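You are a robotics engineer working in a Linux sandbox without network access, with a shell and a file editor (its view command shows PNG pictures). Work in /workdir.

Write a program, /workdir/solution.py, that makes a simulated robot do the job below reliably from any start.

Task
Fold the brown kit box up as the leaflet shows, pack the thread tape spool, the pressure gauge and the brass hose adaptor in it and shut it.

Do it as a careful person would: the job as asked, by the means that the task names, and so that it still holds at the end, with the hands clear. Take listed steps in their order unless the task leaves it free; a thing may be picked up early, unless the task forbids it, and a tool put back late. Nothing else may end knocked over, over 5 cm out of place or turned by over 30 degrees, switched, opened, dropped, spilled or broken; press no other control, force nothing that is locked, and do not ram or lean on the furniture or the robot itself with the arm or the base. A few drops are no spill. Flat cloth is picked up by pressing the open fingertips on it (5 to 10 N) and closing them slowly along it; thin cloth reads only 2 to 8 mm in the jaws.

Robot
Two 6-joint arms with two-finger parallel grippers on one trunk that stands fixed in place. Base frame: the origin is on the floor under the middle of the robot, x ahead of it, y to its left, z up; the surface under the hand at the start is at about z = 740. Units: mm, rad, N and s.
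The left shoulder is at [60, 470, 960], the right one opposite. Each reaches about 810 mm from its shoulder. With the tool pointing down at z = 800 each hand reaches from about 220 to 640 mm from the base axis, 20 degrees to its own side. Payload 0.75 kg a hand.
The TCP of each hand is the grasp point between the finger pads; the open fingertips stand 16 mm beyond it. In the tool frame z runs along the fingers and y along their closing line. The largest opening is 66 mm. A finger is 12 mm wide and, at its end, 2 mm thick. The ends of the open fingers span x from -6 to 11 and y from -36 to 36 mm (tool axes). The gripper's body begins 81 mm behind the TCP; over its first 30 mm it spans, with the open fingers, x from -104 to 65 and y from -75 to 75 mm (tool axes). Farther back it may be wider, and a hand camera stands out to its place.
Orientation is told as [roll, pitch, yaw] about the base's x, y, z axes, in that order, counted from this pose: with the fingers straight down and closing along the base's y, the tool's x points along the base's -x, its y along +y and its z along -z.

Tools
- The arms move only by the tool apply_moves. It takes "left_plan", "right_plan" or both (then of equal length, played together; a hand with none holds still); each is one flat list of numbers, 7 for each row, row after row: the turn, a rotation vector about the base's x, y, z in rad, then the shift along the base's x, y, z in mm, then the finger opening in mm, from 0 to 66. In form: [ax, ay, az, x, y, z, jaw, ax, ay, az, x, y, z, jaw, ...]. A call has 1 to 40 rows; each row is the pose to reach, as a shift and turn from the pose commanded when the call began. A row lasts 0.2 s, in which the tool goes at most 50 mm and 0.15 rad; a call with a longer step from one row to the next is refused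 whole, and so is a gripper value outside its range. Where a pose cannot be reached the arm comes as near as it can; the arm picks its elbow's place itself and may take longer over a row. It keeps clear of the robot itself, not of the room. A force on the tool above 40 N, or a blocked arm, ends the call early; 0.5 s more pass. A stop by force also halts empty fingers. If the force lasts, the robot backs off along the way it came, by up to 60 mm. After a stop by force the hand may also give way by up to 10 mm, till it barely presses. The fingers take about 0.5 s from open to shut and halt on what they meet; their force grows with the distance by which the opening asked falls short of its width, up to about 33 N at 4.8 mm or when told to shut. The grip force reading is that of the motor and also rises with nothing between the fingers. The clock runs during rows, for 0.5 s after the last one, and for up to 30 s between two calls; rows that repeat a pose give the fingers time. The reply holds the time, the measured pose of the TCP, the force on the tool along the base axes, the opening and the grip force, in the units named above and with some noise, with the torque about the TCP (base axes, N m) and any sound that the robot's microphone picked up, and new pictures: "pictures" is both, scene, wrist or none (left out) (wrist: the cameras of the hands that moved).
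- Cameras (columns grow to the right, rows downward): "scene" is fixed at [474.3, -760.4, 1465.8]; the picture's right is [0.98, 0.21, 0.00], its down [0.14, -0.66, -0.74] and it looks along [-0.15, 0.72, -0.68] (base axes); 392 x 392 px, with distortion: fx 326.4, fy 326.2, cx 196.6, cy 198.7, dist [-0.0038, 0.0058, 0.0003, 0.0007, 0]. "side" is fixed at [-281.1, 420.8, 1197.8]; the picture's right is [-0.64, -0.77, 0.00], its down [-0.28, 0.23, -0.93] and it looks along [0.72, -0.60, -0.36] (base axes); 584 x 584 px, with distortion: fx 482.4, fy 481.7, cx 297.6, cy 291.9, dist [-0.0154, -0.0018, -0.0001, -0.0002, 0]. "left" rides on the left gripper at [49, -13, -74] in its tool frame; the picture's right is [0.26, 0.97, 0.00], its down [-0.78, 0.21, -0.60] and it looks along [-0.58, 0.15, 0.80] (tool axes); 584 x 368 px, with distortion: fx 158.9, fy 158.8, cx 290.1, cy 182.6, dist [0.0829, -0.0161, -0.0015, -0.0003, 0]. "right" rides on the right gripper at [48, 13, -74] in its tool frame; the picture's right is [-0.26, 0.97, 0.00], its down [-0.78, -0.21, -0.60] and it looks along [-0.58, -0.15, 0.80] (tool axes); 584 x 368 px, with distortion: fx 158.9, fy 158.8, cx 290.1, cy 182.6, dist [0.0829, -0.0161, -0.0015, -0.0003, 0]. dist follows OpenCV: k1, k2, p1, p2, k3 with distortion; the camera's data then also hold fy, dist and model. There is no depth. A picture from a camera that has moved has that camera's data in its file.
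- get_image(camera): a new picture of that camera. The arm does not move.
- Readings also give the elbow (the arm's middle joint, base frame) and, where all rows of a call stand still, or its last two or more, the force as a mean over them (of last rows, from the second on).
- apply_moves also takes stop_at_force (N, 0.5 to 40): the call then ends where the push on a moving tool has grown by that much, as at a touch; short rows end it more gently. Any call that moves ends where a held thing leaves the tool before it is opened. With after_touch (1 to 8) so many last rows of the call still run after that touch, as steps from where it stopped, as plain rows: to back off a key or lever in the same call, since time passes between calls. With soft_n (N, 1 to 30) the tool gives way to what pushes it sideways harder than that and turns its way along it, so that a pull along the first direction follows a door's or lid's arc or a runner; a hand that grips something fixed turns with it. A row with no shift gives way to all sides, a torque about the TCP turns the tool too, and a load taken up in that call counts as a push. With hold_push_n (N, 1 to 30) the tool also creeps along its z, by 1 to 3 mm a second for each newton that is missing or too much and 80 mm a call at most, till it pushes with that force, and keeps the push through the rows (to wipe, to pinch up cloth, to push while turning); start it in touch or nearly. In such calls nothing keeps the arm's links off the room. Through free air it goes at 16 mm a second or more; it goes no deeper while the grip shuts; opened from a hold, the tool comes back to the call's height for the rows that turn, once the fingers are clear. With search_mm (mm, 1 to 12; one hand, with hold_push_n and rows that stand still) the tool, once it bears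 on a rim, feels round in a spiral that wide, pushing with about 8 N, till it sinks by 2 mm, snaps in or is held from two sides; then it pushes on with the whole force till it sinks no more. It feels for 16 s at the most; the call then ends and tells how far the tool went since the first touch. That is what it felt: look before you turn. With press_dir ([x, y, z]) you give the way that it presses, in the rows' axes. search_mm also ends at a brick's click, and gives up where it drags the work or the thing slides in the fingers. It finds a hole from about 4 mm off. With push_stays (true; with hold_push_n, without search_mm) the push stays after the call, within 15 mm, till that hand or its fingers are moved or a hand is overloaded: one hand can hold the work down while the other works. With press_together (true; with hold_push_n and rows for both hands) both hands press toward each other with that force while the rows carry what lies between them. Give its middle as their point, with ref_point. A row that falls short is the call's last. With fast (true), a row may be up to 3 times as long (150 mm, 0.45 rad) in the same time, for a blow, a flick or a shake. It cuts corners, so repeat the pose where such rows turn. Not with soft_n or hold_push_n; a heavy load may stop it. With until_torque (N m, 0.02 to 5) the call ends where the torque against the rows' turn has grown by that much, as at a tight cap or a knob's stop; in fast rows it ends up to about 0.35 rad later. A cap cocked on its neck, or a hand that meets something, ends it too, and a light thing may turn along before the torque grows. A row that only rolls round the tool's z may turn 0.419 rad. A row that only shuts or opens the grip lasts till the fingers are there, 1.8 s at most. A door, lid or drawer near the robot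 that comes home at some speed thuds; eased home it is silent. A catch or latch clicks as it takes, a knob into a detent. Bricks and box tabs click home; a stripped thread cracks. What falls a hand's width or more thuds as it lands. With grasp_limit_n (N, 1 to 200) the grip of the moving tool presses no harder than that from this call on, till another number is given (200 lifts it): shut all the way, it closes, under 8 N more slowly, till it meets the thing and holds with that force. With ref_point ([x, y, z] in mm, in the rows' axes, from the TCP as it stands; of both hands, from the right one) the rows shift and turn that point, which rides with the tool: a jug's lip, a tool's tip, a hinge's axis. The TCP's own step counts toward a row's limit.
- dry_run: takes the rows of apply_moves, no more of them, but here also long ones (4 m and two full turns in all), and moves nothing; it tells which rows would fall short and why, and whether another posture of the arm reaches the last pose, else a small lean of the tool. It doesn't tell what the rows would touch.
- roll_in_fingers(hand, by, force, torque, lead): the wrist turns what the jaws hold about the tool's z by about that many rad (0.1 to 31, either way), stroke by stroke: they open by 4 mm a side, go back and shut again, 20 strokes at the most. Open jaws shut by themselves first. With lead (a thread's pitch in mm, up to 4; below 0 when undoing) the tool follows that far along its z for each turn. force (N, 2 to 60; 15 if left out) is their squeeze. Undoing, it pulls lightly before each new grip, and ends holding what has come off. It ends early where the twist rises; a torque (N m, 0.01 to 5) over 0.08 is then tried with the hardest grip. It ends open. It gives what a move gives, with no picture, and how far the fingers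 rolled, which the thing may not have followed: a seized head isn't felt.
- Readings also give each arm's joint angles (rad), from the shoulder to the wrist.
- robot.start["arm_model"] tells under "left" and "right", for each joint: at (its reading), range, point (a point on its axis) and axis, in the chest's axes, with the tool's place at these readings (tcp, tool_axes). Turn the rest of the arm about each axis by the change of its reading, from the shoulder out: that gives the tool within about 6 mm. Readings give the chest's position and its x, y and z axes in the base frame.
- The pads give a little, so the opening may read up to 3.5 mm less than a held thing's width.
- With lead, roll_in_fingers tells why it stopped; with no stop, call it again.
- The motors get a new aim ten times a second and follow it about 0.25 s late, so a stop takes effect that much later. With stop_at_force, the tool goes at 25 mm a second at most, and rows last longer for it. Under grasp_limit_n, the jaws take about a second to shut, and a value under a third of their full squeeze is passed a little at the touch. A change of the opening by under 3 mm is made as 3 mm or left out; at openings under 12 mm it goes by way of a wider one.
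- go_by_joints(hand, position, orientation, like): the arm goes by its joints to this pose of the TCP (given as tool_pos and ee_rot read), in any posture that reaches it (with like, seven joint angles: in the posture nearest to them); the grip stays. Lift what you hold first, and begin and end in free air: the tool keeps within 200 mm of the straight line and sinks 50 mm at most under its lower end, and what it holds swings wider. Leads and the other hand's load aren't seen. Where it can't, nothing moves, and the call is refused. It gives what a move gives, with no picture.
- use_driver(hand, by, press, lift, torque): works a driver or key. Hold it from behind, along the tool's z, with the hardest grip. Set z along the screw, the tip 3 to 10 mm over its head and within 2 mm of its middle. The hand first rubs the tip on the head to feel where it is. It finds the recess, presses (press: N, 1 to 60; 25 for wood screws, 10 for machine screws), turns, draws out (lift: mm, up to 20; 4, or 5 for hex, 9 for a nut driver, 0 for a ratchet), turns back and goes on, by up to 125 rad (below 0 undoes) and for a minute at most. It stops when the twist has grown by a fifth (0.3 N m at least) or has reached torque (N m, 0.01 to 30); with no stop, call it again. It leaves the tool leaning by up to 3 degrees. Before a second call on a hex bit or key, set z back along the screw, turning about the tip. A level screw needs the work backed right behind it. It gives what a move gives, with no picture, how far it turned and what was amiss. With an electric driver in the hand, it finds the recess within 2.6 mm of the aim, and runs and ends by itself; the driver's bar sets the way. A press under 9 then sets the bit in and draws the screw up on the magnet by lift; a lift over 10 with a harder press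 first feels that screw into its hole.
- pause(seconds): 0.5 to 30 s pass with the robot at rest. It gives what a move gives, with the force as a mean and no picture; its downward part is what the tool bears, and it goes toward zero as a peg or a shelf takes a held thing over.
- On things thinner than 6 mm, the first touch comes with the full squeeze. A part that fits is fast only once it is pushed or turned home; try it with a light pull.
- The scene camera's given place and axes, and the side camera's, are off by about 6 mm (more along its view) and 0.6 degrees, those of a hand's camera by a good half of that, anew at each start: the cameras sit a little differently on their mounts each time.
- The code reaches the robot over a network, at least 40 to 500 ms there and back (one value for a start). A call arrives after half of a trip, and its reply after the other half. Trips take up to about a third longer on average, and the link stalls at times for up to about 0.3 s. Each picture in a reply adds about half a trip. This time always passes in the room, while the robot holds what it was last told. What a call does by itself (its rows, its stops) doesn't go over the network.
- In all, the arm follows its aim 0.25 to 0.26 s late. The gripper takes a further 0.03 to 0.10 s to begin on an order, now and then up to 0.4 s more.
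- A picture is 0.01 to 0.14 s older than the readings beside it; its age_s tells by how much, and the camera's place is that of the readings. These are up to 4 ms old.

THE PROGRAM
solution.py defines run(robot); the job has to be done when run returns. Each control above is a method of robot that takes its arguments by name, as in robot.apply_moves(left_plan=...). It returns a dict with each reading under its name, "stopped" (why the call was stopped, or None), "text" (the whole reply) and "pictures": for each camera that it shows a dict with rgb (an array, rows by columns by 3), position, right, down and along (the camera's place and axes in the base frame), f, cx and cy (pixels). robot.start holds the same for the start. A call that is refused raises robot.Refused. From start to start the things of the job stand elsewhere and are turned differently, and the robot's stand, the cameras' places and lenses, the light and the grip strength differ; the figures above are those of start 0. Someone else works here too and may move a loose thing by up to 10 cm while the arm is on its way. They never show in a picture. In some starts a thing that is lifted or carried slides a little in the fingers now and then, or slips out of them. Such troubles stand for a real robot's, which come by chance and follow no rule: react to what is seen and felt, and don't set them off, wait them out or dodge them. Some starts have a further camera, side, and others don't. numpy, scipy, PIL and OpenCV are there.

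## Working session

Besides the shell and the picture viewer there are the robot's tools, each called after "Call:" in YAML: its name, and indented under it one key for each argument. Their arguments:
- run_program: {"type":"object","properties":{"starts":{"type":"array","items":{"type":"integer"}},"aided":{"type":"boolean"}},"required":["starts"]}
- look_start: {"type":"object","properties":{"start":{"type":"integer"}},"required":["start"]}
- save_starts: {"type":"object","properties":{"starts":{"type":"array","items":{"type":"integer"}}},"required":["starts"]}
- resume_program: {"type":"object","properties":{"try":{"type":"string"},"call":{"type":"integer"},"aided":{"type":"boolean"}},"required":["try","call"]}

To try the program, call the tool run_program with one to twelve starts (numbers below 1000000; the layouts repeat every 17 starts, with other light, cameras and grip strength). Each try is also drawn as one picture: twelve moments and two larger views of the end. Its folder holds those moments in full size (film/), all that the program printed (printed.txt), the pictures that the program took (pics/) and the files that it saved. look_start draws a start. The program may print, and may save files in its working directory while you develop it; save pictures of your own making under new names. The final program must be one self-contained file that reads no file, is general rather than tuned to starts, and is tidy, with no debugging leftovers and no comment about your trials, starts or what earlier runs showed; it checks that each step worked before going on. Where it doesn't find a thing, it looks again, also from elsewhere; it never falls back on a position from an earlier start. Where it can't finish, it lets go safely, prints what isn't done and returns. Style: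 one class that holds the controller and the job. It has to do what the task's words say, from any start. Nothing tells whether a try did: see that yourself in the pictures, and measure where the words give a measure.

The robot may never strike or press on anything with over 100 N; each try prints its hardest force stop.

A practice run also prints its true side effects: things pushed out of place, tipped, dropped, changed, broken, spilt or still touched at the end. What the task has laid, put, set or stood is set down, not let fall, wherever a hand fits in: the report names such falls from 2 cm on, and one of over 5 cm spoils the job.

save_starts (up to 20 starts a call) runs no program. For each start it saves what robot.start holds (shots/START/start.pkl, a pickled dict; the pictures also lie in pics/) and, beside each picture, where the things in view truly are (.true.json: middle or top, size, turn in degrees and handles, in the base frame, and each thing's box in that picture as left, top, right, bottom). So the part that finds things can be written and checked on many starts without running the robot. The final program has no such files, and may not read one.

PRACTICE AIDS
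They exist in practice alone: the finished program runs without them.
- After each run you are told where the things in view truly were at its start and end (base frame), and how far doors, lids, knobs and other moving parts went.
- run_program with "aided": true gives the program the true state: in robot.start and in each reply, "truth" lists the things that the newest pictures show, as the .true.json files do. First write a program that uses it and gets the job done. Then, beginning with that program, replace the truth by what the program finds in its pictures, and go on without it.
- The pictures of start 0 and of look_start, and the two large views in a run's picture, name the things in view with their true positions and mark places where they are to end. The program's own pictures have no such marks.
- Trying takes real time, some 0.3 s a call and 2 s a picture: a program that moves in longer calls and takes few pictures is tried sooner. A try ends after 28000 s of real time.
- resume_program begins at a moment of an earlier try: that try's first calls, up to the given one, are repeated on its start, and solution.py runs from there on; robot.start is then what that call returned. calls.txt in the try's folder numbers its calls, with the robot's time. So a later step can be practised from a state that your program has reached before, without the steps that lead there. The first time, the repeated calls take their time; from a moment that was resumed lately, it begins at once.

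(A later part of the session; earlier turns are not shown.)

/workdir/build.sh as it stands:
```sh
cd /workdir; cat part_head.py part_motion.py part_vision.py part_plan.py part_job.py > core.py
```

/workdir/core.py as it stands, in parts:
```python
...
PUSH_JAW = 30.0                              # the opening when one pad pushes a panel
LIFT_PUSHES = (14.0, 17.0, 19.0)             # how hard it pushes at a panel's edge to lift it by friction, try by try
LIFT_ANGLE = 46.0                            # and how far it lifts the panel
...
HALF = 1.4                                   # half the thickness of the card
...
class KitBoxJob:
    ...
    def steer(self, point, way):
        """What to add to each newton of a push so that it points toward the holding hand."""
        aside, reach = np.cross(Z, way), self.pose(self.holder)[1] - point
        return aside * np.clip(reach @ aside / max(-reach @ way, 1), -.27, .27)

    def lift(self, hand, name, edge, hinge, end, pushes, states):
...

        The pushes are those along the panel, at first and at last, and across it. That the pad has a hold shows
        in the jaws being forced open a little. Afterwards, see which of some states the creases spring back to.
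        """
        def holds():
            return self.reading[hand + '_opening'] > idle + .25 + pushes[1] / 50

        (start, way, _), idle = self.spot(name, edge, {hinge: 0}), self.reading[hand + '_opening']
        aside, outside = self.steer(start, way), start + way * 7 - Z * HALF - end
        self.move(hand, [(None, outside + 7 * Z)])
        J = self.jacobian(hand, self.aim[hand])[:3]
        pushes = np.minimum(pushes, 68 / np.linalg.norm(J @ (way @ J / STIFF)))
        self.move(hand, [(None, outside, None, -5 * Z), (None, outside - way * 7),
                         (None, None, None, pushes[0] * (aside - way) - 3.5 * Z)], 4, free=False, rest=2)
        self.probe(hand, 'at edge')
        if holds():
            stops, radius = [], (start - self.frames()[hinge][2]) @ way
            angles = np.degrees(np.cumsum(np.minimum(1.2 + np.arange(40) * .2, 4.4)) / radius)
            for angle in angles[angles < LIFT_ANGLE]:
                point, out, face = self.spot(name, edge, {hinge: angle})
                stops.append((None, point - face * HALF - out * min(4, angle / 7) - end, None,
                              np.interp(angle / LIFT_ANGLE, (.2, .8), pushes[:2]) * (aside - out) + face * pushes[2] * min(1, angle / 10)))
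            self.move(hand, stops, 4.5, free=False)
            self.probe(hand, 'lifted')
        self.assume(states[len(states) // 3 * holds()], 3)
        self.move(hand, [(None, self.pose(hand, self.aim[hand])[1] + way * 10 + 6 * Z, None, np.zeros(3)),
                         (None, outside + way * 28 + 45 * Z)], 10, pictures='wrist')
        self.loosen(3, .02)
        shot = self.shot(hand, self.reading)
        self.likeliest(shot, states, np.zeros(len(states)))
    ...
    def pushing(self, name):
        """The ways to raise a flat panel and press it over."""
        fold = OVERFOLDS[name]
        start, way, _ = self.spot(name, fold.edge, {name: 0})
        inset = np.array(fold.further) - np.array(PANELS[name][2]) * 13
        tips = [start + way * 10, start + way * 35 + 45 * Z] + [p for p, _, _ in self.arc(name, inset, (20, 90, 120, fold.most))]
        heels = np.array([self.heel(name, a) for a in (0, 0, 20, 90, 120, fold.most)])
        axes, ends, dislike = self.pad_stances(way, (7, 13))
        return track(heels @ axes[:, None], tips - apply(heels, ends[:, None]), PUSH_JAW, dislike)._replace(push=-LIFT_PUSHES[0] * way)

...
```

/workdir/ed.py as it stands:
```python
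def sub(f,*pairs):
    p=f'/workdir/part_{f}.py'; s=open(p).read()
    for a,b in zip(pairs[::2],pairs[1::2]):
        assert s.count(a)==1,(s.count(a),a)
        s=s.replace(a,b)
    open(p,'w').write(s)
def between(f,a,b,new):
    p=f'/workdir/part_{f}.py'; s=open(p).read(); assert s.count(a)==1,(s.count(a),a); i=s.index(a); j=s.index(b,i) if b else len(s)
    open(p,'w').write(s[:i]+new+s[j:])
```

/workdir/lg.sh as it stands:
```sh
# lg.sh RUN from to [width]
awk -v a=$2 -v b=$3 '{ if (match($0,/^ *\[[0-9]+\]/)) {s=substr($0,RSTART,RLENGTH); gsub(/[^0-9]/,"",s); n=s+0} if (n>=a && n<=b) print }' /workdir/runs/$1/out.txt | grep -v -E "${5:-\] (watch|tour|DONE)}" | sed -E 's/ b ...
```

```bash
cd /workdir; python3 - <<'E'
from ed import *
sub('head','LIFT_PUSHES = (14.0, 17.0, 19.0) ','LIFT_PUSHES = (14.0, 16.0, 17.0) ')
sub('job','''        aside, outside = self.steer(start, way), start + way * 7 - Z * HALF - end
''','''        outside = start + way * 7 - Z * HALF - end
''','''pushes[0] * (aside - way) - 3.5 * Z)]''','''-pushes[0] * way - 3.5 * Z)]''',
'''                              np.interp(angle / LIFT_ANGLE, (.2, .8), pushes[:2]) * (aside - out) + face * pushes[2] * min(1, angle / 10)))''',
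'''                              face * pushes[2] * min(1, angle / 16) - out * np.interp(angle / LIFT_ANGLE, (.3, .9), pushes[:2])))''',
'''_replace(push=-LIFT_PUSHES[0] * way)''','''_replace(push=-LIFT_PUSHES[1] * way)''')
E
sh build.sh; grep -n "While" runs/068_start54/out.txt runs/068_start45/out.txt runs/068_start53/out.txt | cut -c1-150;  sh lg.sh 068_start54 25 165 170 '\] (watch|tour|DONE|carry|search|angle|rest |gripped|put|measure|inspected|at edge|lifted|pressed|dwelt)' | head -70
```

```text
runs/068_start54/out.txt:75:While trying to fold the side-: the parts are in the way.
runs/068_start54/out.txt:135:While trying to fold the side+: the box has moved.
runs/068_start54/out.txt:300:While trying to lock the front wall: the gauge does not stay in view.
runs/068_start45/out.txt:323:While trying to pack the adaptor: the adaptor is out of reach.
runs/068_start53/out.txt:196:While trying to fold the flap: a move ended early (out of reach, approached as far as the arm can: row 10 (row 10: the ar
runs/068_start53/out.txt:265:While trying to fold the wing+: a move ended early (stopped in row 4 (right hand): the force on the tool passed its limit
runs/068_start53/out.txt:441:While trying to pack the gauge: the gauge is out of reach.
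runs/068_start53/out.txt:453:While trying to pack the gauge: the gauge is out of reach.
[25] part spool (544.9 186.7 0) 0.8 1 (540 185 -3.4)
[26] part spool (544.2 185.1 0) 0.8 1 (540 185 -3.4)
[28] aside spool left 14.8 (544.2 185.1 0) (401.5 -100.4 747.1)
[35] part spool (402.8 -101.3 0) 0.9 1 (395 -102 -4)
[36] part adaptor (333.6 8 0) 0.6 1 (324 -6 -3.7)
[37] part adaptor (329.6 -4.2 0) 0.9 1 (324 -6 -3.7)
[38] part adaptor (329.6 -4.9 0) 0.9 1 (324 -6 -3.7)
[40] aside adaptor left 8.6 (329.6 -4.9 0) (318.2 -0.4 744.9)
[46] part adaptor (321.1 0.5 0) 0.9 1 (316 -1 -3.9)
[47] part adaptor (320.2 0.1 0) 0.9 1 (316 -1 -3.9)
[48] part adaptor (320.2 -0.2 0) 0.8 1 (316 -1 -3.9)
[50] aside adaptor left 18.8 (320.2 -0.2 0) (320 -0 744)
[56] part adaptor (320.7 -0.7 0) 0.9 1 (314 -1 -3.9)
[57] part adaptor (319.8 1.1 0) 0.9 1 (314 -1 -3.9)
[58] part adaptor (318.4 -1.1 0) 0.8 1 (314 -1 -3.9)
[60] aside adaptor left 18.7 (318.4 -1.1 0) (320.5 0 742.8)
[66] part adaptor (322.5 0.2 0) 0.9 1 (316 0 -3.9)
[67] part adaptor (319.8 0.7 0) 0.9 1 (316 0 -3.9)
[68] part adaptor (319.6 0.7 0) 0.9 1 (316 0 -3.9)
[70] aside adaptor left 18.7 (319.6 0.7 0) (320.1 0 743.6)
[76] part adaptor (319.3 1.3 0) 0.9 1 (314 -2 -3.9)
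[77] part adaptor (318.8 0 0) 0.9 1 (314 -2 -3.9)
[78] part adaptor (317.9 -1.6 0) 0.9 1 (314 -2 -3.9)
[80] aside adaptor left 18.7 (317.9 -1.6 0) (320.4 -0 743.1)
[86] part adaptor (323.1 -0 0) 0.9 1 (315 -1 -3.9)
[87] part adaptor (321.3 1.8 0) 0.9 1 (315 -1 -3.9)
[88] part adaptor (319.3 -0.4 0) 0.9 1 (315 -1 -3.9)
[90] aside adaptor left 18.7 (319.3 -0.4 0) (320.6 -0 742.5)
[96] part adaptor (321.5 1.5 0) 0.8 1 (315 -2 -3.9)
While trying to fold the side-: the parts are in the way.
[104] part adaptor (325.3 -10.5 0) 1.2 2 (315 -2 -3.9)
[106] part spool (401.2 -103.3 0) 1.7 2 (395 -102 -4)
[108] part gauge (503.8 -155.5 -0) 1.7 2 (507 -157 0)
[109] team inf None [None None]
[109] place (327.7 304.5 1.1) [21 [(544.7 56.5 1.1)]] 1
[110] part spool (395.2 -105.9 0) 0.7 1 (395 -102 -4)
[111] part spool (395.9 -105.3 0) 0.8 1 (395 -102 -4)
[113] aside spool right 16.7 (395.9 -105.3 0) (601.1 -180.9 747.4)
[120] part spool (597.8 -178 0) 0.8 1 (598 -172 -4.4)
[120] shift left (327.7 304.5 1.1) (544.7 56.5 1.1)
[126] dragged l tip (1.3 9.8 1) miss (2 1.8 -1.5) F (1.1 7.3 10.6) jaw 0 (6.6 0.7 0.7) {}
[129] dragged l tip (1.3 7.2 0.9) miss (3.5 2 -1.4) F (2.5 8.2 11.1) jaw 0 (6.1 1.3 0) {}
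[132] dragged l tip (1.5 6.6 1) miss (4.5 1.8 -1.5) F (2.3 11.6 10.4) jaw 0 (5.6 0.5 -0) {}
[134] team 3.7 right [32 3414]
[142] rests side- 8.8 9
[146] rests side- 20.1 19.8
== state 157 fold the side- t 404.9 cpu 25
[157] team 5.8 left [20 2848]
[157] place (542.2 57.7 1.1) [5.5 []] 3
```

```bash
cd /workdir; c() { sed -n "$2p" runs/068_start$1/out.txt | grep -v -E "\] (DONE|carry|angle|rest |measure|inspected)" | sed -E 's/ box \([^)]*\)//; s/\.0\b//g' | cut -c1-${3:-150}; echo; }; c 54 127,136; c 54 287,310; c 45 312,340; c 53 432,470
```

```text
[170] lifted l tip (77.3 24.5 31.4) miss (-25.6 4 -6.1) F (3.6 -8.7 -4.1) jaw 30.4 (1.9 3.2 2.4) {side+:[72 1.9]}
[171] rests side+ 20 34.8
[173] pressed l tip (30.5 -24.9 33) miss (-6.5 -0.1 4.5) F (3.9 10.4 19.6) jaw 29 (0.6 12.2 9.1) {side+:[142.9 93] front ear+:[-10.8 0] back ear+:[-11
[175] dwelt l tip (27.7 -24.4 29) miss (-9.4 0.3 0.5) F (3.6 4.2 14.7) jaw 29.2 (0.6 12.2 9.1) {side+:[150.8 93] front ear+:[-36.9 0] back ear+:[-37.4
[179] watch 48.5 97.7 (4.2 -4.9 -0.1)
[181] search 0.4 1.7 (0 -14 -0.2)
While trying to fold the side+: the box has moved.
[188] watch 169.2 32.3 (-0 0.2 -0)

[364] put r tip (-155 110.1 2.9) miss (-2.9 1.3 -0.4) F (-1.6 -2.2 5.2) jaw 40.7 (-4.3 -39.5 -1.1) {front:[40.5 52.3]}
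[366] part gauge (319.5 82.9 0.5) 0.8 1 (326 87 0.5)
[368] part gauge (321.1 85.3 0.5) 0.8 1 (326 87 0.5)
[369] part gauge (322.4 85.3 0.5) 0.5 1 (326 87 0.5)
[370] part gauge (320.8 84.9 0.5) 0.9 1 (326 87 0.5)
[371] part gauge (321.9 84.9 0.5) 0.5 1 (326 87 0.5)
[372] part gauge (321.5 84.9 0.5) 0.9 1 (326 87 0.5)
[373] part gauge (322.4 87.5 0.4) 0.3 1 (326 87 0.5)
[374] part gauge (321.5 84.7 0.5) 0.9 1 (326 87 0.5)
[375] part gauge (321.7 87.5 0.4) 0.5 1 (326 87 0.5)
[376] part gauge (321.5 84.9 0.5) 0.9 1 (326 87 0.5)
[377] part gauge (322.6 87.8 0.4) 0.4 1 (326 87 0.5)
While trying to lock the front wall: the gauge does not stay in view.
[383] watch 205.7 33.9 (-0.1 0.2 -0)
[385] part adaptor (321.7 -12.9 0) 1.3 2 (315 -2 -3.9)
[387] part spool (660 -182 0) 1.9 2 (660 -180 -4.4)
[389] part gauge (323.5 79.1 nan) 0.6 2 (326 87 0.5)
[390] part gauge (321.3 84 0.5) 0.9 1 (326 87 0.5)
[391] state {front:42 top:58 inner:45} (2980 2641 2564) {front:40.5 top:57.7 inner:43}
[391] watch 348.9 3.9 (1.5 0.4 0)
[392] state {front:42 top:58 inner:45} (4685 3991 3254) {front:40.5 top:57.7 inner:43}
[392] watch 120.3 10 (-1 -3.3 -0)
[392] team 4 right [9 1669]

[339] packers {left:10.2 right:6.1}
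[339] team 1.9 right [0 None]
[339] place (331.8 -28.6 -0.7) [1.6 []] 0
[339] team 2.1 right [1 None]
[339] team 2.1 right [1 None]
[340] watch 134.1 4.8 (-0.3 0 -0)
[341] part adaptor (514.1 -200.8 0) 0.8 1 (516 -198 1.6)
[342] part adaptor (479.9 -230.8 0) 0 1 (606 -234 1.5)
[343] part adaptor (589.7 -232.8 0) 0.3 1 (606 -234 1.5)
[345] part adaptor (527.9 -181.5 0) 0.1 2 (606 -234 1.5)
[346] part adaptor (603 -233.5 0) 0.9 1 (606 -234 1.5)
While trying to pack the adaptor: the adaptor is out of reach.
[352] watch 176.6 6.5 (-0.1 -0 -0)
[354] part adaptor (605.3 -237.1 0) 1.4 2 (606 -234 1.5)
[356] part spool (399.3 310.3 0) 1.1 2 (399 312 -4)
[358] part gauge (600.6 -293.1 2.9) 0.8 2 (593 -292 -3.5)
[358] team 2 right [1 None]
[358] team 2 right [1 None]
[359] part adaptor (612.6 -232.4 0) 0.8 1 (606 -234 1.5)
[360] part adaptor (614.4 -232.8 0) 0.8 1 (606 -234 1.5)
[362] gripped r tip (345.2 40.5 0.2) miss (-1.3 -0.1 -1.8) F (0.5 0 2.7) jaw 35.9 (1.3 0.5 -0.4) {}
[362] aside adaptor right 0.9 (614.4 -232.8 0) (520.1 -199.3 743.4)
[366] put r tip (254.4 0.5 0.3) miss (-0.2 -0.7 -1.7) F (-1 -2.2 5.5) jaw 35.9 (1.3 0.5 -0.4) {}
[368] part adaptor (521.5 -197.5 0) 0.8 1 (519 -196 1.2)
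[369] watch 135.2 4.1 (-0.1 -0 -0)
[370] part adaptor (515.5 -198.4 0) 0.8 1 (519 -196 1.2)
[371] part adaptor (513.7 -196.2 0) 0.8 1 (519 -196 1.2)
[373] gripped r tip (247.6 -0 1.9) miss (-0.3 0.5 0.1) F (2.1 1.9 6.4) jaw 29.9 (1.2 0.5 -0.4) {}

[468] part spool (361.6 -81 0) 1 1 (362 -88 -4.6)
[468] watch 66.3 13.3 (-0.1 -0 -0)
[468] lies spool (59.3 29) [21 37.9]
== state 468 pack the spool t 1456.1 cpu 266
[468] team 0.2 right [1 None]
[468] team 0.2 right [1 None]
[469] watch 213.1 4.8 (-0.2 0 -0)
[470] part gauge (524.2 -211.1 -2.8) 0.9 1 (513 -219 -2.8)
While trying to pack the gauge: the gauge is out of reach.
[476] watch 222.1 1.4 (-0.5 0.2 -0)
[478] part gauge (525.8 -204.9 3) 0.1 2 (513 -219 -2.8)
[479] part gauge (522.2 -210.7 -2.7) 0.9 1 (513 -219 -2.8)
[479] team 0.2 right [1 None]
[479] team 0.2 right [1 None]
[480] watch 213.3 5.8 (-0.3 0 -0)
[481] part gauge (522.4 -209.1 -2.7) 0.9 1 (513 -219 -2.8)
[482] part gauge (488.2 -243.3 nan) 0 1 (591 -267 -2.6)
[483] part gauge (608 -243.8 nan) 0.4 1 (595 -269 -2.6)
[485] part gauge (506 -193.1 1.7) 0 2 (595 -269 -2.6)
[486] part gauge (606 -257.8 -2.6) 0.9 1 (595 -269 -2.6)
While trying to pack the gauge: the gauge is out of reach.
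[491] watch 221 1.9 (-0.3 0.1 -0)
[493] part gauge (628.2 -258.4 1.3) -0.4 2 (595 -269 -2.6)
[494] part gauge (603.3 -260.9 -2.5) 0.9 1 (595 -269 -2.6)
[494] team 0.2 right [1 None]
[494] team 0.2 right [1 None]
[495] watch 212.6 3.2 (-0.2 0 -0)
[496] part gauge (603.6 -259.3 -2.6) 0.8 1 (595 -269 -2.6)
[497] part gauge (602 -259.6 -2.6) 0.8 1 (595 -269 -2.6)
[499] gripped r tip (205.4 -175.9 -0.5) miss (0.5 -0.2 -0.6) F (2.8 1.5 3.4) jaw 41.2 (2.7 5.9 1.2) {top:[81.7 92.8]}
[501] watch 63.6 4.1 (-0.2 -0 -0)
[503] put r tip (40.8 -8.7 4) miss (-1.2 1.3 -1.4) F (-5 -4.2 6.1) jaw 41.2 (2.6 5.9 1.1) {top:[81.7 93.4]}
[505] part gauge (446.5 -87.6 3) 0.8 1 (435 -95 -3.2)
[505] watch 74.4 3.3 (-0.1 -0 -0)
[505] lies gauge (55.8 26.5) [16.8 42.3]
== state 505 pack the gauge t 1534.4 cpu 270
```

```bash
cd /workdir && ls && wc -l part_*.py core.py final.py && cat build.sh && cat final.py && cat devsol.py
```

```text
__pycache__
an.py
an2.py
an3.py
an4.py
box.py
build.sh
cal.pkl
core.py
core_old.py
dev.py
dev2.py
dev3.py
devc.py
devsol.py
dry.py
e1.py
e10.py
e11.py
e12.py
e13.py
e14.py
e2.py
e3.py
e4.py
e5.py
e6.py
e7.py
e8.py
e9.py
ed.py
exp_lid.py
exp_lift.py
fin.py
final.py
fit0.py
fitfinger.py
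geo.py
kin.py
lg.sh
lifts.pkl
m1.txt
m2.txt
mk.sh
mock.py
mock.txt
mount.py
old1
ov.sh
p062.pkl
p064.pkl
p1.py
part_head.py
part_job.py
part_motion.py
part_plan.py
part_vision.py
pics
runs
shots
show.py
show2.py
solution.py
start0
t1.py
t10.py
t11.py
t12.py
t13.py
t2.py
t20.py
t21.py
t22.py
t23.py
t24.py
t25.py
t26.py
t27.py
t28.py
t29.py
t3.py
t30.py
t31.py
t32.py
t33.py
t34.py
t35.py
t36.py
t37.py
t38.py
t39.py
t4.py
t40.py
t41.py
t5.py
t6.py
t7.py
t8.py
t9.py
tools.py
top.py
trial.py
v
v1.py
v2.py
   291 part_head.py
  1075 part_job.py
   192 part_motion.py
   371 part_plan.py
   402 part_vision.py
  2331 core.py
     8 final.py
  4670 total
cd /workdir; cat part_head.py part_motion.py part_vision.py part_plan.py part_job.py > core.py
import ast,re,sys
src=open('core.py').read(); lines=src.split('\n'); drop=set()
for node in ast.walk(ast.parse(src)):
    if isinstance(node,ast.Expr) and isinstance(node.value,ast.Call) and isinstance(node.value.func,ast.Attribute) and node.value.func.attr in('note','probe','keep') and getattr(node.value.func.value,'id','')=='self':
        drop|=set(range(node.lineno-1,node.end_lineno))
out='\n'.join(l for i,l in enumerate(lines) if i not in drop and not l.endswith('# dev'))
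ast.parse(out); assert not re.search(r'self\.(note|probe|keep|true_)',out)
open(sys.argv[1],'w').write(out); print(len(out.split('\n')),'lines')
import sys; sys.path.insert(0,'/workdir')
from devc import *
def run(robot):
    session(robot, probing=False)
```

```bash
cd /workdir && cat part_job.py | sed -n 1,520p
```

```text
    # ---- small steps ----------------------------------------------------------------------

    def spot(self, name, point, folds=None):
        """A point of the flat blank as it lies in the room, with its panel's outward way and face normal."""
        axes, origin = self.frames(folds)[name][:2]
        return origin + axes @ np.r_[point, 0], axes @ np.r_[PANELS[name][2], 0], axes[:, 2]

    def at(self, x, y, z):
        axes, origin = self.box()
        return origin + axes @ [x, y, z]

    def in_room(self, place):
        """Where a place (x, y, yaw) in the box frame lies in the room."""
        return np.r_[self.at(*place[:2], 0)[:2], self.place()[2] + place[2]]

    def in_frame(self, place):
        offset = place - self.place()
        return np.r_[offset[:2] @ self.box()[0][:2, :2], offset[2]]

    @staticmethod
    def finger_skin(axes, jaw=0.0, sides=(1, -1)):
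        """Points on the edges of the fingers' last 40 mm, from the middle of the fingertips."""
        ring = np.linspace(FINGER_END, np.roll(FINGER_END, -1, 0), 4)[:-1].reshape(-1, 3)
        edges = FINGER_END + (FINGER_UP - FINGER_END) * np.linspace(0, 4 / 3, 21)[:, None, None]
        one = np.r_[ring, edges.reshape(-1, 3)] + Y * jaw / 2
        return np.concatenate([one * [1, side, 1] for side in sides]) @ np.swapaxes(axes, -1, -2)

    def behind(self, name, point, folds, skin, side=1):
        """Where the end of a finger with this skin goes to touch a panel near a point, from under or (-1) over it."""
        axes, origin = self.frames(folds)[name][:2]
        corners = np.array(PANELS[name][3], float)
        normals = unit((np.roll(corners, -1, 0) - corners)[:, ::-1] * [1, -1])
        local = skin @ axes
        over = ((local[:, :2] + point) @ normals.T < (corners * normals).sum(1) + 1).all(1)
        return origin + axes @ np.r_[point, -side * (HALF + (side * local[over, 2]).max(initial=0))]

    def count(self, name):
        """Count a try at something; gives the number of earlier ones."""
        self.tries[name] += 1
        return self.tries[name] - 1

    def park(self, hand):
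        self.let_go(hand)
        if np.linalg.norm(self.pose(hand)[1] - self.parking(hand)[1]) > 30:
            self.travel(hand, *self.parking(hand), self.jaw[hand])

    def let_go(self, hand):
        if hand == self.holder:
            self.holder = None
            tip = self.pose(hand)[1]
            self.move(hand, [(None, tip + 3 * Z, None, np.zeros(3))], free=False, rest=0)
            self.move(hand, [(None, tip + 65 * Z)])
            self.loosen(2, .01)

    def go(self, hand, axes, tip, jaw, zone=np.zeros((0, 4))):
        """Travel to a pose, with the other hand out of a zone and out of the way if it is idle; gives a shot from there."""
        other = OTHER[hand]
        if other != self.holder:
            centres, radii = self.balls(hand, axes, tip, jaw)
            body = self.body(other)
            if self.gap(body[:, :3], body[:, 3], np.r_[zone, np.c_[centres, radii]]) < 25 or self.route(hand, axes, tip, jaw) is None:
                self.park(other)
        self.travel(hand, axes, tip, jaw, pictures='wrist')
        return self.shot(hand, self.reading)

    def approach(self, hand, axes, tip, jaw, *zone):
        self.watch_box([self.go(hand, axes, tip, jaw, *zone)])

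    def look_at(self, keys, known, ranges=(210, 290), sight=-Z, hands=HANDS):
        """A shot of some points by the hand that has the best view; known lists the postures used, and grows."""
        best = np.inf, None
        for hand in hands:
            ways = self.viewpoints(hand, keys, ranges, sight, [q for h, q in known if h == hand])
            cost, index = self.choose(hand, ways, self.scenery(), (), best[0])
            if index is not None:
                best = cost, hand, ways.axes[index, 0], ways.tips[index, 0]
        if best[1] is None:
            raise RuntimeError('no hand gets a view')
        shot = self.go(*best[1:], 0, balls_at(np.linspace(keys.mean(0), best[3], 5), 30))
        known.append((best[1], self.aim[best[1]]))
        return shot

    def refit_box(self, shots):
        """Fit the box to some shots; where they deny it, look for it further off. Gives whether it is where it was."""
        state, doubt, place = self.state.copy(), self.doubt.copy(), self.place()
        self.fit(shots)
        borne, denied = self.evidence(shots)
        self.note('watch', borne, denied, self.place() - place)
        if borne > 30 and denied < .3 * borne:
            return True
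        self.state, self.doubt = state, doubt
        shots = shots + [self.shot(camera) for camera in self.fixed]
        _, staying = self.find_box(shots, place, (0, 0, 0), (14, 14, .08))
        there, agreement = self.find_box(shots, place, (130, 130, .65), (14, 14, .08))
        self.note('search', staying, agreement, there - place)
        if agreement > max(.3, staying * 1.15 + .05):
            self.believe(there)
        self.fit(shots)
        borne, denied = self.evidence(shots)
        if denied > 2 * borne + 30:
            raise RuntimeError('the box is not to be seen')
        return np.linalg.norm((self.place() - place) * [1, 1, 150]) < 25

    def watch_box(self, shots):
        stayed = self.refit_box(shots)
        self.parts.update({name: self.in_room(place) for name, place in self.packed.items()})
        if not stayed:
            raise RuntimeError('the box has moved')

    def inspect(self, name, angles, along=(), sight=None):
        """Let go of the box, look at a panel and measure its crease; gives the angle."""
        self.let_go(self.holder or 'left')
        known = []
        for _ in range(3):
            points, _, _, owner = self.rim(self.frames(), 14)
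            _, out, face = self.spot(name, (0, 0), {name: 90})
            shot = self.look_at(points[np.isin(np.array(NAMES)[owner], (name, PANELS[name][0], *along))], known,
                                sight=unit(-out - (.45 if 'wing' in name else .1) * face) if sight is None else sight)
            self.loosen(4, .03)
            self.watch_box([shot])
            if self.measure([shot], name, angles, along):
                break
        else:
            if np.subtract(*self.evidence([shot], names=(name, *along))) < 1:
                raise RuntimeError(f'the {name} cannot be made out')
        self.probe(shot['camera'], 'inspected ' + name, False)
        return self.folds()[name]

    def recognise(self, states, favour, span):
        """Look at the box, within a span of its y, from both ends; gives whether it is in the first of some states.

        That state is favoured by so many pixels. The creases are left as they are seen.
        """
        self.let_go(self.holder or 'left')
        known, scores = [], np.eye(len(states))[0] * favour
        for sight in ((1, 0, -1), (-1, 0, -1)):
            corners = np.array([self.at(*corner) for corner in grid((-80, 80), span, (0, 80))])
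            shot = self.look_at(corners, known, (260, 330), unit(self.box()[0] @ sight))
            self.loosen(4, .03)
            scores = self.likeliest(shot, states, scores)
            self.note('state', states[scores.argmax()], np.sort(scores)[:-4:-1], {k: self.true_folds().get(k) for k in states[0]})
            self.watch_box([shot])
        return scores.argmax() == 0

    def stands(self, name):
        """Whether a side, an ear, a wing or the flap is seen to stand as it should."""
        if name not in OVERFOLDS:
            return self.inspect(name, np.arange(-45, 130, 5.0)) > 72
        ears = [ear for ear in HINGES if PANELS[ear][0] == name]
        angle = self.inspect(name, np.arange(0, 130, 5.0), ears)
        for ear in ears:
            self.expect(ear, np.interp(angle, (83, 96), (0, -46)), 7)
        return angle > OVERFOLDS[name].least

    def hold(self, hand, axes, tip, force, push=np.zeros(3), *zone):
        """Press the card down with the shut fingers, coming in against a push so that the joints' friction resists it."""
        skin, start = self.finger_skin(axes), self.box()
        low, spot = skin[skin[:, 2].argmin()], ((tip - start[1]) @ start[0])[:2]
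        self.approach(hand, axes, self.at(*spot, 65) - low, 0, *zone)
        touch = self.at(*spot, HALF) - low
        self.move(hand, [(None, touch + 10 * Z + 5 * unit(push))])
        self.holder = hand
        self.move(hand, [(None, touch), (None, touch, None, -force * Z)], 5, free=False)
        self.loosen(3, .015)

    def station(self, work, helper, hands, enough):
        """The cost of a step, where to move the box for it, the room needed, and the team for where the box now is."""
        cost, hand, *indices = self.plan_team(work, helper, hands)
        zone = self.zone(zip((hand, OTHER[hand]), (work, helper), indices)) if hand else np.zeros((0, 4))
        here = self.place()[None]
        cost += (self.awkward(here) + self.unhandy(here))[0] + .7 * sum(map(self.bother, self.in_the_way(zone)))
        self.note('team', cost, hand, indices)
        better = self.better_place(work, helper, hands, cost - .3) if cost > enough else None
        return (*(better if better and better[1] else (cost, [], zone)), hand, indices)

    def team_up(self, work, helper, hands=HANDS, enough=2.5):
        """Get the box to where two hands can follow two tracks well, and the parts out of their way.

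        Gives the working hand, the two tracks as they then lie, and the way chosen from each.
        """
        for _ in range(6):
            start = self.place()
            cost, goals, zone, hand, indices = self.station(work, helper, hands, enough)
            if not np.isfinite(cost):
                break
            if not (goals or self.in_the_way(zone)):
                return hand, work, helper, *indices
            self.clear(zone)
            for goal in goals:
                self.shift_box(goal)
            enough = max(enough, cost)
            work, helper = (ways and carried(ways, start, self.place()) for ways in (work, helper))
        raise RuntimeError('a part of the box is out of reach')

    def hold_for(self, work, spots, force, enough=3):
        """Team up for a track while the other hand holds the card down; gives the hand, its way and that way's axes."""
        hand, work, helper, index, other = self.team_up(work, self.holding(spots, work), HANDS, enough)
        self.hold(OTHER[hand], helper.axes[other, 0], helper.tips[other, 0], force, work.push)
        return hand, index, work.axes[index, 0]

    def shift_box(self, goal):
        """Slide the box to a place, held by a side or, while it is flat, under the fingertips."""
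        start = self.place()
        _, hand, ways, index = self.plan_shift(self.handles(), start, goal)
        if hand is None:
            raise RuntimeError('the box is out of reach')
        zone = self.zone([(hand, ways, index)])
        self.note('shift', hand, start, goal)
        if not ways.jaw:
            self.hold(hand, ways.axes[index, 0], ways.tips[index, 0], 8, np.zeros(3), zone)
            return self.drag(hand, goal)
        self.approach(hand, ways.axes[index, 1], ways.tips[index, 1], ways.jaw, zone)
        path = carried(ways, start, np.linspace(self.place(), goal, 7))
        stops = list(zip(path.axes[:, index, 0], path.tips[:, index, 0]))
        self.move(hand, stops[:1], 12)
        self.move(hand, [(None, None, 10), (None, None, 0), (), ()] + stops[1:], 12, free=False)
        self.state[SLOT['box']] = goal
        self.loosen(5, .05)
        self.move(hand, [(None, None, ways.jaw), (), (), (None, stops[-1][1] + 55 * Z)], 12, pictures='wrist')
        self.watch_box([self.shot(hand, self.reading)])

    def drag(self, hand, goal):
        for _ in range(4):
            shift = (goal - self.place()) * [1, 1, 0]
            if np.linalg.norm(shift) < 8:
                break
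            tip = self.pose(hand)[1] * [1, 1, 0] + self.pose(hand, self.aim[hand])[1] * Z
            shift *= min(1, 120 / np.linalg.norm(shift))
            if not np.isfinite(self.effort(hand, track(self.pose(hand)[0][None], [tip + shift], 0, 0))[0]):
                break
            self.move(hand, [(None, tip, None, unit(shift) * 3 - 8 * Z), (None, tip + shift), (None, None, None, -8 * Z)],
                      12, free=False, pictures='wrist')
            shots = [self.shot(hand, self.reading)] + [self.shot(camera) for camera in self.fixed]
            self.believe(self.find_box(shots, self.place() + (self.pose(hand)[1] - tip) * [.85, .85, 0], (40, 40, .2), (10, 10, .05))[0])
            self.fit(shots)
            self.probe(hand, 'dragged', False)
        self.let_go(hand)

    # ---- the parts ------------------------------------------------------------------------

    def spot_part(self, name, shots, middle=(450, 0), span=(280, 640), least=.55):
        """Look for a part within a span of a middle; gives whether it was found."""
        place, _ = self.find_part(name, shots, np.array(middle), span, 6)
        place, agreement = self.find_part(name, shots, place, (8, 8), 2)
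        self.note('part', name, place, agreement, len(shots), self.true_part(name))
        if agreement > least:
            if np.isnan(place[2]) and np.hypot(*(place - self.parts.get(name, place))[:2]) < 25:
                place[2] = self.parts.get(name, place)[2]
            self.parts[name] = place
        return agreement > least

    def seek_part(self, name):
        """Find a part anew: near where it was, else all over the table until two views agree."""
        def look(place):
            return self.look_at(placed(ring(80, 0), np.r_[place[:2], 0]), known, (290, 380))

        shots, known = [self.shot(camera) for camera in self.fixed], []
        if name in self.parts:
            if not self.in_box(self.parts[name]) and self.spot_part(name, shots, self.parts[name], (18, 18), .65):
                return
            shots.append(look(self.parts[name]))
            if self.spot_part(name, shots[-1:], self.parts[name], (130, 130), .65):
                return
        for place in (self.place(), (400, -250), (560, -100), (560, 150), (350, -450), (350, 350), (300, 0)):
            if self.spot_part(name, shots, least=1.1):
                return
            shots.append(look(place))
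        if not self.spot_part(name, shots):
            raise RuntimeError(f'the {name} is not to be seen')

    def parallax(self, name, shots, spots):
        """How far a part is from the first of two spots at which it seemed to be; they differ if the hand's height is misjudged."""
        eyes = np.array([self.view(shot)['eye'] for shot in shots])
        slopes = (spots - eyes[:, :2]) / (eyes[:, 2:] - TABLE - .8 * PARTS[name][1])
        shift, change = spots[1] - spots[0], slopes[1] - slopes[0]
        higher = np.clip(-(change @ shift) / (change @ change + .06), -2, 9)
        return np.r_[shift + slopes[1] * higher, -higher]

    def pick(self, name, yaws, leans, hands):
        """Take hold of a part, looking at it again from above and from close by."""
        for _ in range(5):
            place = np.nan_to_num(self.parts[name])
            ways = self.for_fingers(self.grasps(name, place, yaws, leans), self.scenery([name]))
            _, hand, index = self.choose_hand(ways, self.scenery(PARTS), hands)
            if hand is None:
                raise RuntimeError(f'the {name} is out of reach')
            shot = self.go(hand, ways.axes[index, 1], ways.tips[index, 1], 66, self.swept(hand, ways, index))
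            if not self.spot_part(name, [shot], place, (130, 130)):
                self.seek_part(name)
                continue
            change = (self.parts[name] - place) * [1, 1, name == 'gauge']
            if not (np.hypot(*change[:2]) < 25 and abs(wrap(change[2])) < .35):
                continue
            ways, place = carried(ways, place, place + change), self.parts[name]
            self.move(hand, [(ways.axes[index, 0], ways.tips[index, 0] + 32 * Z, ways.jaw)], 15, pictures='wrist')
            close = self.shot(hand, self.reading)
            if self.spot_part(name, [close], place, (10, 10)):
                break
        else:
            raise RuntimeError(f'the {name} does not stay in view')
        tip = ways.tips[index, 0] + self.parallax(name, (shot, close), np.array([place[:2], self.parts[name][:2]]))
        self.move(hand, [(None, tip + 28 * Z), (None, tip)], 8)
        self.move(hand, [(None, None, 0)], free=False, rest=4)
        self.probe(hand, 'gripped', False)
        if not self.grips(hand, name):
            raise RuntimeError(f'the {name} is not in the jaws')
        self.carrier = hand

    def grips(self, hand, name):
        return abs(self.reading[hand + '_opening'] - PARTS[name][2]) < 8

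    def carry_path(self, name, hand, axes, tip):
        """The poses that take a part to above a pose, as low and as straight as what stands between allows."""
        tools, line = self.pose(hand, np.linspace(self.aim[hand], self.joints_for(hand, axes, tip), 31))
        across = unit(np.cross(Z, line[-1] - line[0]))
        bends = [line[[10, 20]] + across * aside for aside in (0, 35, -35, 70, -70, 110, -110, 160, -160)]
        bends += [[self.at(x, y, 0), self.at(x, 10, 0)] for x in (-150, 150) for y in (100, 200, 260, 330)]
        tips = np.array([evenly(np.r_[line[:1], bend, line[-1:]] * [1, 1, 0], len(line)) for bend in bends])
        between = np.linalg.norm(tips[:, :, None] - tips[:, None], axis=-1)
        low = self.scenery([name, 'leaflet'])
        far = np.linalg.norm(tips[..., None, :2] - low[:, :2], axis=-1)
        near = far < np.minimum(55, np.maximum(far[:, :1], 38) - 1 + between[:, 0, :, None] / 5)
        need = np.where(near, low[:, 2] + low[:, 3], 0).max(-1, initial=0) + 16
        tips[..., 2] = (need[:, None] - between).max(-1)
        tips = np.concatenate([np.maximum(tips, (-np.inf, -np.inf, TABLE + least)) for least in (28, 50, 72)])
        ways = track(np.broadcast_to(tools, tips.shape + (3,)), tips, 66, 0)
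        room = self.room(*self.balls(hand, ways.axes, tips, 66), self.body(OTHER[hand]), self.scenery([name]), True)
        cost = (np.minimum(self.effort(hand, ways), 100) + (np.maximum(32 - room, 0) ** 2).mean(1) / 6 + (tips[..., 2].max(1) - TABLE) / 12
                + np.linalg.norm(np.diff(tips, axis=1), axis=2).sum(1) / 200 + (self.inside_table(tips) < 15).any(1) * 5)
        self.note('carry', cost.argmin(), cost.min(), tips[cost.argmin(), :, 2].max() - TABLE, room[cost.argmin()].min())
        return list(zip(tools, tips[cost.argmin()]))

    def carry(self, name, hand, axes, tip):
        """Take the part in a hand to above a pose, and go on if it only slides in the fingers; gives a shot from there."""
        self.park(OTHER[hand])
        for tries_left in (2, 1, 0):
            path, before = self.carry_path(name, hand, axes, tip), self.pose(hand)[0]
            try:
                self.move(hand, path[:1], 12, free=False, carrying=True, rest=0)
                self.move(hand, path[1:], 22, free=False, carrying=True, rest=2, pictures='wrist')
                return self.shot(hand, self.reading)
            except RuntimeError:
                if not (tries_left and self.grips(hand, name)):
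                    raise
            finally:
                self.parts[name] = np.r_[self.pose(hand)[1][:2], self.parts[name][2] + turn_of(self.pose(hand)[0] @ before.T)[2]]

    def set_down(self, name, hand, axes, tip):
        """Lower the part in a hand until it stands, let go of it and see where it is; gives a shot from above it."""
        self.move(hand, [(axes, np.r_[tip[:2], self.pose(hand, self.aim[hand])[1][2]]), (axes, tip + 5 * Z)], 10, free=False, rest=0)
        self.move(hand, [(axes, tip), (None, None, None, -3 * Z)], 3, free=False)
        self.probe(hand, 'put', False)
        self.carrier = None
        opening = min(66, max(self.reading[hand + '_opening'], PARTS[name][2]) + 9)
        self.move(hand, [(None, None, opening), (), (), (None, None, None, np.zeros(3)), (None, tip + 25 * Z)], 10, free=False, rest=0)
        self.move(hand, [(None, tip + 75 * Z), (None, None, 66)], rest=2, pictures='wrist')
        shot = self.shot(hand, self.reading)
        if not self.spot_part(name, [shot], tip, (60, 60)):
            self.seek_part(name)
        return shot

    def plan_aside(self, name, hand, pose, zone, taker):
        """The cost of the best spot outside a zone for a part that a hand holds in a pose, and the pose there.

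        The spot is to be easy for the hand that is to take the part next, or else far from the middle of the work.
        """
        start = np.r_[self.parts[name][:2], 0]
        spots = grid(np.arange(260, 730, 20), np.arange(-560, 660, 20), [0])
        spots = spots[(self.inside_table(spots) > 45) & (np.linalg.norm((spots - self.place())[:, :2], axis=1) > 100)]
        bearing = np.arctan2(*(np.r_[spots, [start]] - self.shoulder[hand]).T[1::-1])
        spots[:, 2] = bearing[:-1] - bearing[-1]
        there = carried(track(pose[0][None], [pose[1]], 66, 0), start, spots)
        upright = carried(track(about(2, np.arange(4) * np.pi / 2) @ DOWN, [pose[1]], 66, 0), start, spots)
        ease = {h: np.minimum(self.effort(h, upright).min(1), 5) + np.maximum(
            np.linalg.norm((spots - self.shoulder[h])[:, :2], axis=1) - 540, 0) / 40 + np.maximum(320 - spots[:, 0], 0) / 15 for h in HANDS}
        points = placed(np.array([[0, 0, 10.]]), spots)
        solid = self.gap(points, 0, np.r_[self.scenery([name]), balls_at(self.footprint(self.place()), 0),
                                          balls_at(np.r_[self.obstacles * [1, 1, 0] + TABLE * Z, self.clutter], 45)])
        free, middle = self.gap(points, 0, zone), np.linalg.norm(spots[:, :2] - (430, 50), axis=1)
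        cost = (self.effort(hand, there)[:, 0] + (np.maximum(85 - solid, 0) / 20) ** 2
                + (2 * ease[taker] if taker else np.minimum(*ease.values()) + np.maximum(430 - middle, 0) / 50)
                + np.where(free < 42, 12 + ease[OTHER[hand]], (np.maximum(90 - free, 0) / 45) ** 2)
                + np.linalg.norm((spots - start)[:, :2], axis=1) / 500 + (np.maximum(90 - self.inside_table(spots), 0) / 45) ** 2)
        ways = track(there.axes[:, 0, 0], there.tips[:, 0], 66, np.where(solid > 45, cost, np.inf))
        cost, index = self.choose(hand, ways, self.scenery(PARTS))
        return cost, index is not None and (ways.axes[index, 0], ways.tips[index, 0])

    def set_aside(self, name, zone, taker=None):
        """Move a part out of a zone, to where it can be taken up again."""
        yaws = np.radians([yaw for yaw in range(0, 360, 15) if name != 'gauge' or 45 <= yaw % 180 <= 135])
        options = []
        for hand in HANDS:
            for lean in ((-10, 0, 10), (-20, 20), (-30, 30), (-54, -50, -46, -40, 40, 46)):
                ways = self.for_fingers(self.grasps(name, np.nan_to_num(self.parts[name]), yaws, lean), self.scenery([name]))
                cost, index = self.choose(hand, ways, self.scenery(PARTS))
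                if index is not None:
                    options.append((cost + self.plan_aside(name, hand, (ways.axes[index, 0], ways.tips[index, 0]), zone, taker)[0], hand, lean))
        cost, hand, leans = min(options, default=(np.inf, None, None))
        self.stuck.add(name)
        if not np.isfinite(cost):
            raise RuntimeError(f'there is no place for the {name}')
        self.pick(name, yaws, leans, [hand])
        self.stuck.remove(name)
        held = self.pose(hand, self.aim[hand])
        pose = self.plan_aside(name, hand, held, zone, taker)[1] or held
        self.note('aside', name, hand, cost, self.parts[name], pose[1])
        self.carry(name, hand, *pose)
        self.set_down(name, hand, *pose)

    def clear(self, zone):
        for _ in range(7):
            crowd = self.in_the_way(zone)
            if not crowd:
                return
            self.set_aside(max(crowd, key=lambda name: np.linalg.norm(self.parts[name][:2] - (430, 100))), zone)
        self.stuck.update(crowd)
        raise RuntimeError('the parts are in the way')

    def fetch(self, name):
        """Bring in a part that no hand can take from straight above, while the flat blank leaves room for that."""
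        if self.choose_hand(self.takes(name, np.arange(12) * np.pi / 6), self.scenery(PARTS))[1] is None:
            self.set_aside(name, balls_at(self.footprint(self.place()), 70))
        return True

    def berth(self, name):
        return self.in_room(BERTHS[name][0])

    def lies_well(self, name):
        """Whether a part is in the box, clear of the other parts and of where they, the wings and the flap are to go."""
        points = (self.part_balls(name)[:, :3] - self.box()[1]) @ self.box()[0]
        gaps = [np.hypot(*(self.parts[name] - (self.parts[other] if other in self.packed else self.berth(other)))[:2])
                - PARTS[other][0] - PARTS[name][0] + 3 + 3 * (other in self.packed) for other in PARTS if other != name]
        self.note('lies', name, abs(points[:, :2] - (0, 7)).max(0), gaps)
        return bool((abs(points[:, :2] - (0, 7)) < (63, 49)).all()) and min(gaps) > 0

    def takes(self, name, yaws):
        return self.for_fingers(self.grasps(name, np.nan_to_num(self.parts[name]), yaws), self.scenery([name]))

    def choose_packer(self):
        """Rank the hands by how well they get at the parts and into the box, and bring the box to the first."""
        tips = np.array([np.r_[self.berth(name)[:2], TABLE + 7] for name in PARTS])
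        ways = track(self.box()[0] @ about(2, np.arange(4) * np.pi / 2) @ DOWN, tips, 60, 0)
        costs = {hand: self.station(ways, None, [hand], 1)[0]
                 + sum(min(self.choose(hand, self.takes(name, np.arange(12) * np.pi / 6), self.scenery(PARTS))[0], 4) for name in PARTS)
                 for hand in HANDS}
        self.packers = sorted(HANDS, key=costs.get)
        self.note('packers', costs)
        self.team_up(ways, None, self.packers[:1], 1.5)

    def bring_together(self, name, hand, flips, yaws):
        """Get the box and a part to where a hand reaches both; gives the best of the two ways round, or None."""
        if not np.isfinite(self.station(self.grasps(name, self.berth(name), flips), None, [hand], 4)[0]):
            return None
        self.team_up(self.grasps(name, self.berth(name), flips), None, [hand], 4)
        last = np.full(3, np.inf)
        for tries_left in (3, 2, 1, 0):
            costs = np.array([self.choose(hand, self.takes(name, own), self.scenery(PARTS))[0] for own in yaws])
            cost, index = self.choose(hand, self.grasps(name, self.berth(name), flips)._replace(dislike=costs), self.scenery(PARTS))
            futile = not tries_left or np.hypot(*(self.parts[name] - last)[:2]) < 20
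            if cost < 8 or futile or index is not None and self.in_box(self.parts[name]):
                return index
            last = self.parts[name]
            self.set_aside(name, balls_at(self.footprint(self.place()), 20), hand)

    def pack(self, name):
        """Put a part at its berth in the box; gives whether it lies well."""
        def pose():
            berths = self.grasps(name, self.berth(name), flips)
            return berths.axes[index, 0], berths.tips[index, 0]

        flips = BERTHS[name][1] - BERTHS[name][0][2] + np.array([0, np.pi])
        yaws = flips[:, None] if name == 'gauge' else [np.radians(range(0, 360, 15))] * 2
        if not self.packers:
            self.choose_packer()
        if np.isnan(self.parts[name][2]):
            self.spot_part(name, [self.look_at(self.part_balls(name)[:, :3], [])], self.parts[name], (100, 100))
        for hand in self.packers:
            index = self.bring_together(name, hand, flips, yaws)
            if index is not None:
                break
        else:
            raise RuntimeError(f'the {name} is out of reach')
        self.watch_box([self.look_at(self.footprint(self.place())[:20], [], hands=[hand])])
        self.pick(name, yaws[index], (0,), [hand])
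        for _ in range(3):
            if self.refit_box([self.carry(name, hand, *pose())]):
                break
        self.watch_box([self.set_down(name, hand, *pose())])
        if self.lies_well(name):
            self.packed[name] = self.in_frame(self.parts[name])
        return name in self.packed

    def check_contents(self):
        """Look into the box once more, from several sides against glare, and pack again what is not in it.

        Gives whether everything was.
        """
        unseen, known = list(PARTS), []
        for sight in ((0, .25, -1), (.35, .1, -1), (-.35, .1, -1)):
            if unseen:
                corners = np.array([self.at(*corner) for corner in grid((-80, 80), (-65, 65), (0, 50))])
                shot = self.look_at(corners, known, sight=unit(self.box()[0] @ sight))
                self.watch_box([shot])
                unseen = [name for name in unseen if not self.spot_part(name, [shot], self.parts[name], (20, 20))]
        for name in PARTS:
            if name in unseen:
                self.seek_part(name)
            if not (abs(self.in_frame(self.parts[name])[:2] - (0, 8)) + PARTS[name][0] < (75, 62)).all():
                self.packed.pop(name, None)
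        missing = [name for name in PARTS if name not in self.packed]
        for name in missing:
            self.pack(name)
        return not missing

    # ---- folding --------------------------------------------------------------------------

    def arc(self, name, point, angles):
        return [self.spot(name, point, {name: a}) for a in angles]

    @staticmethod
```

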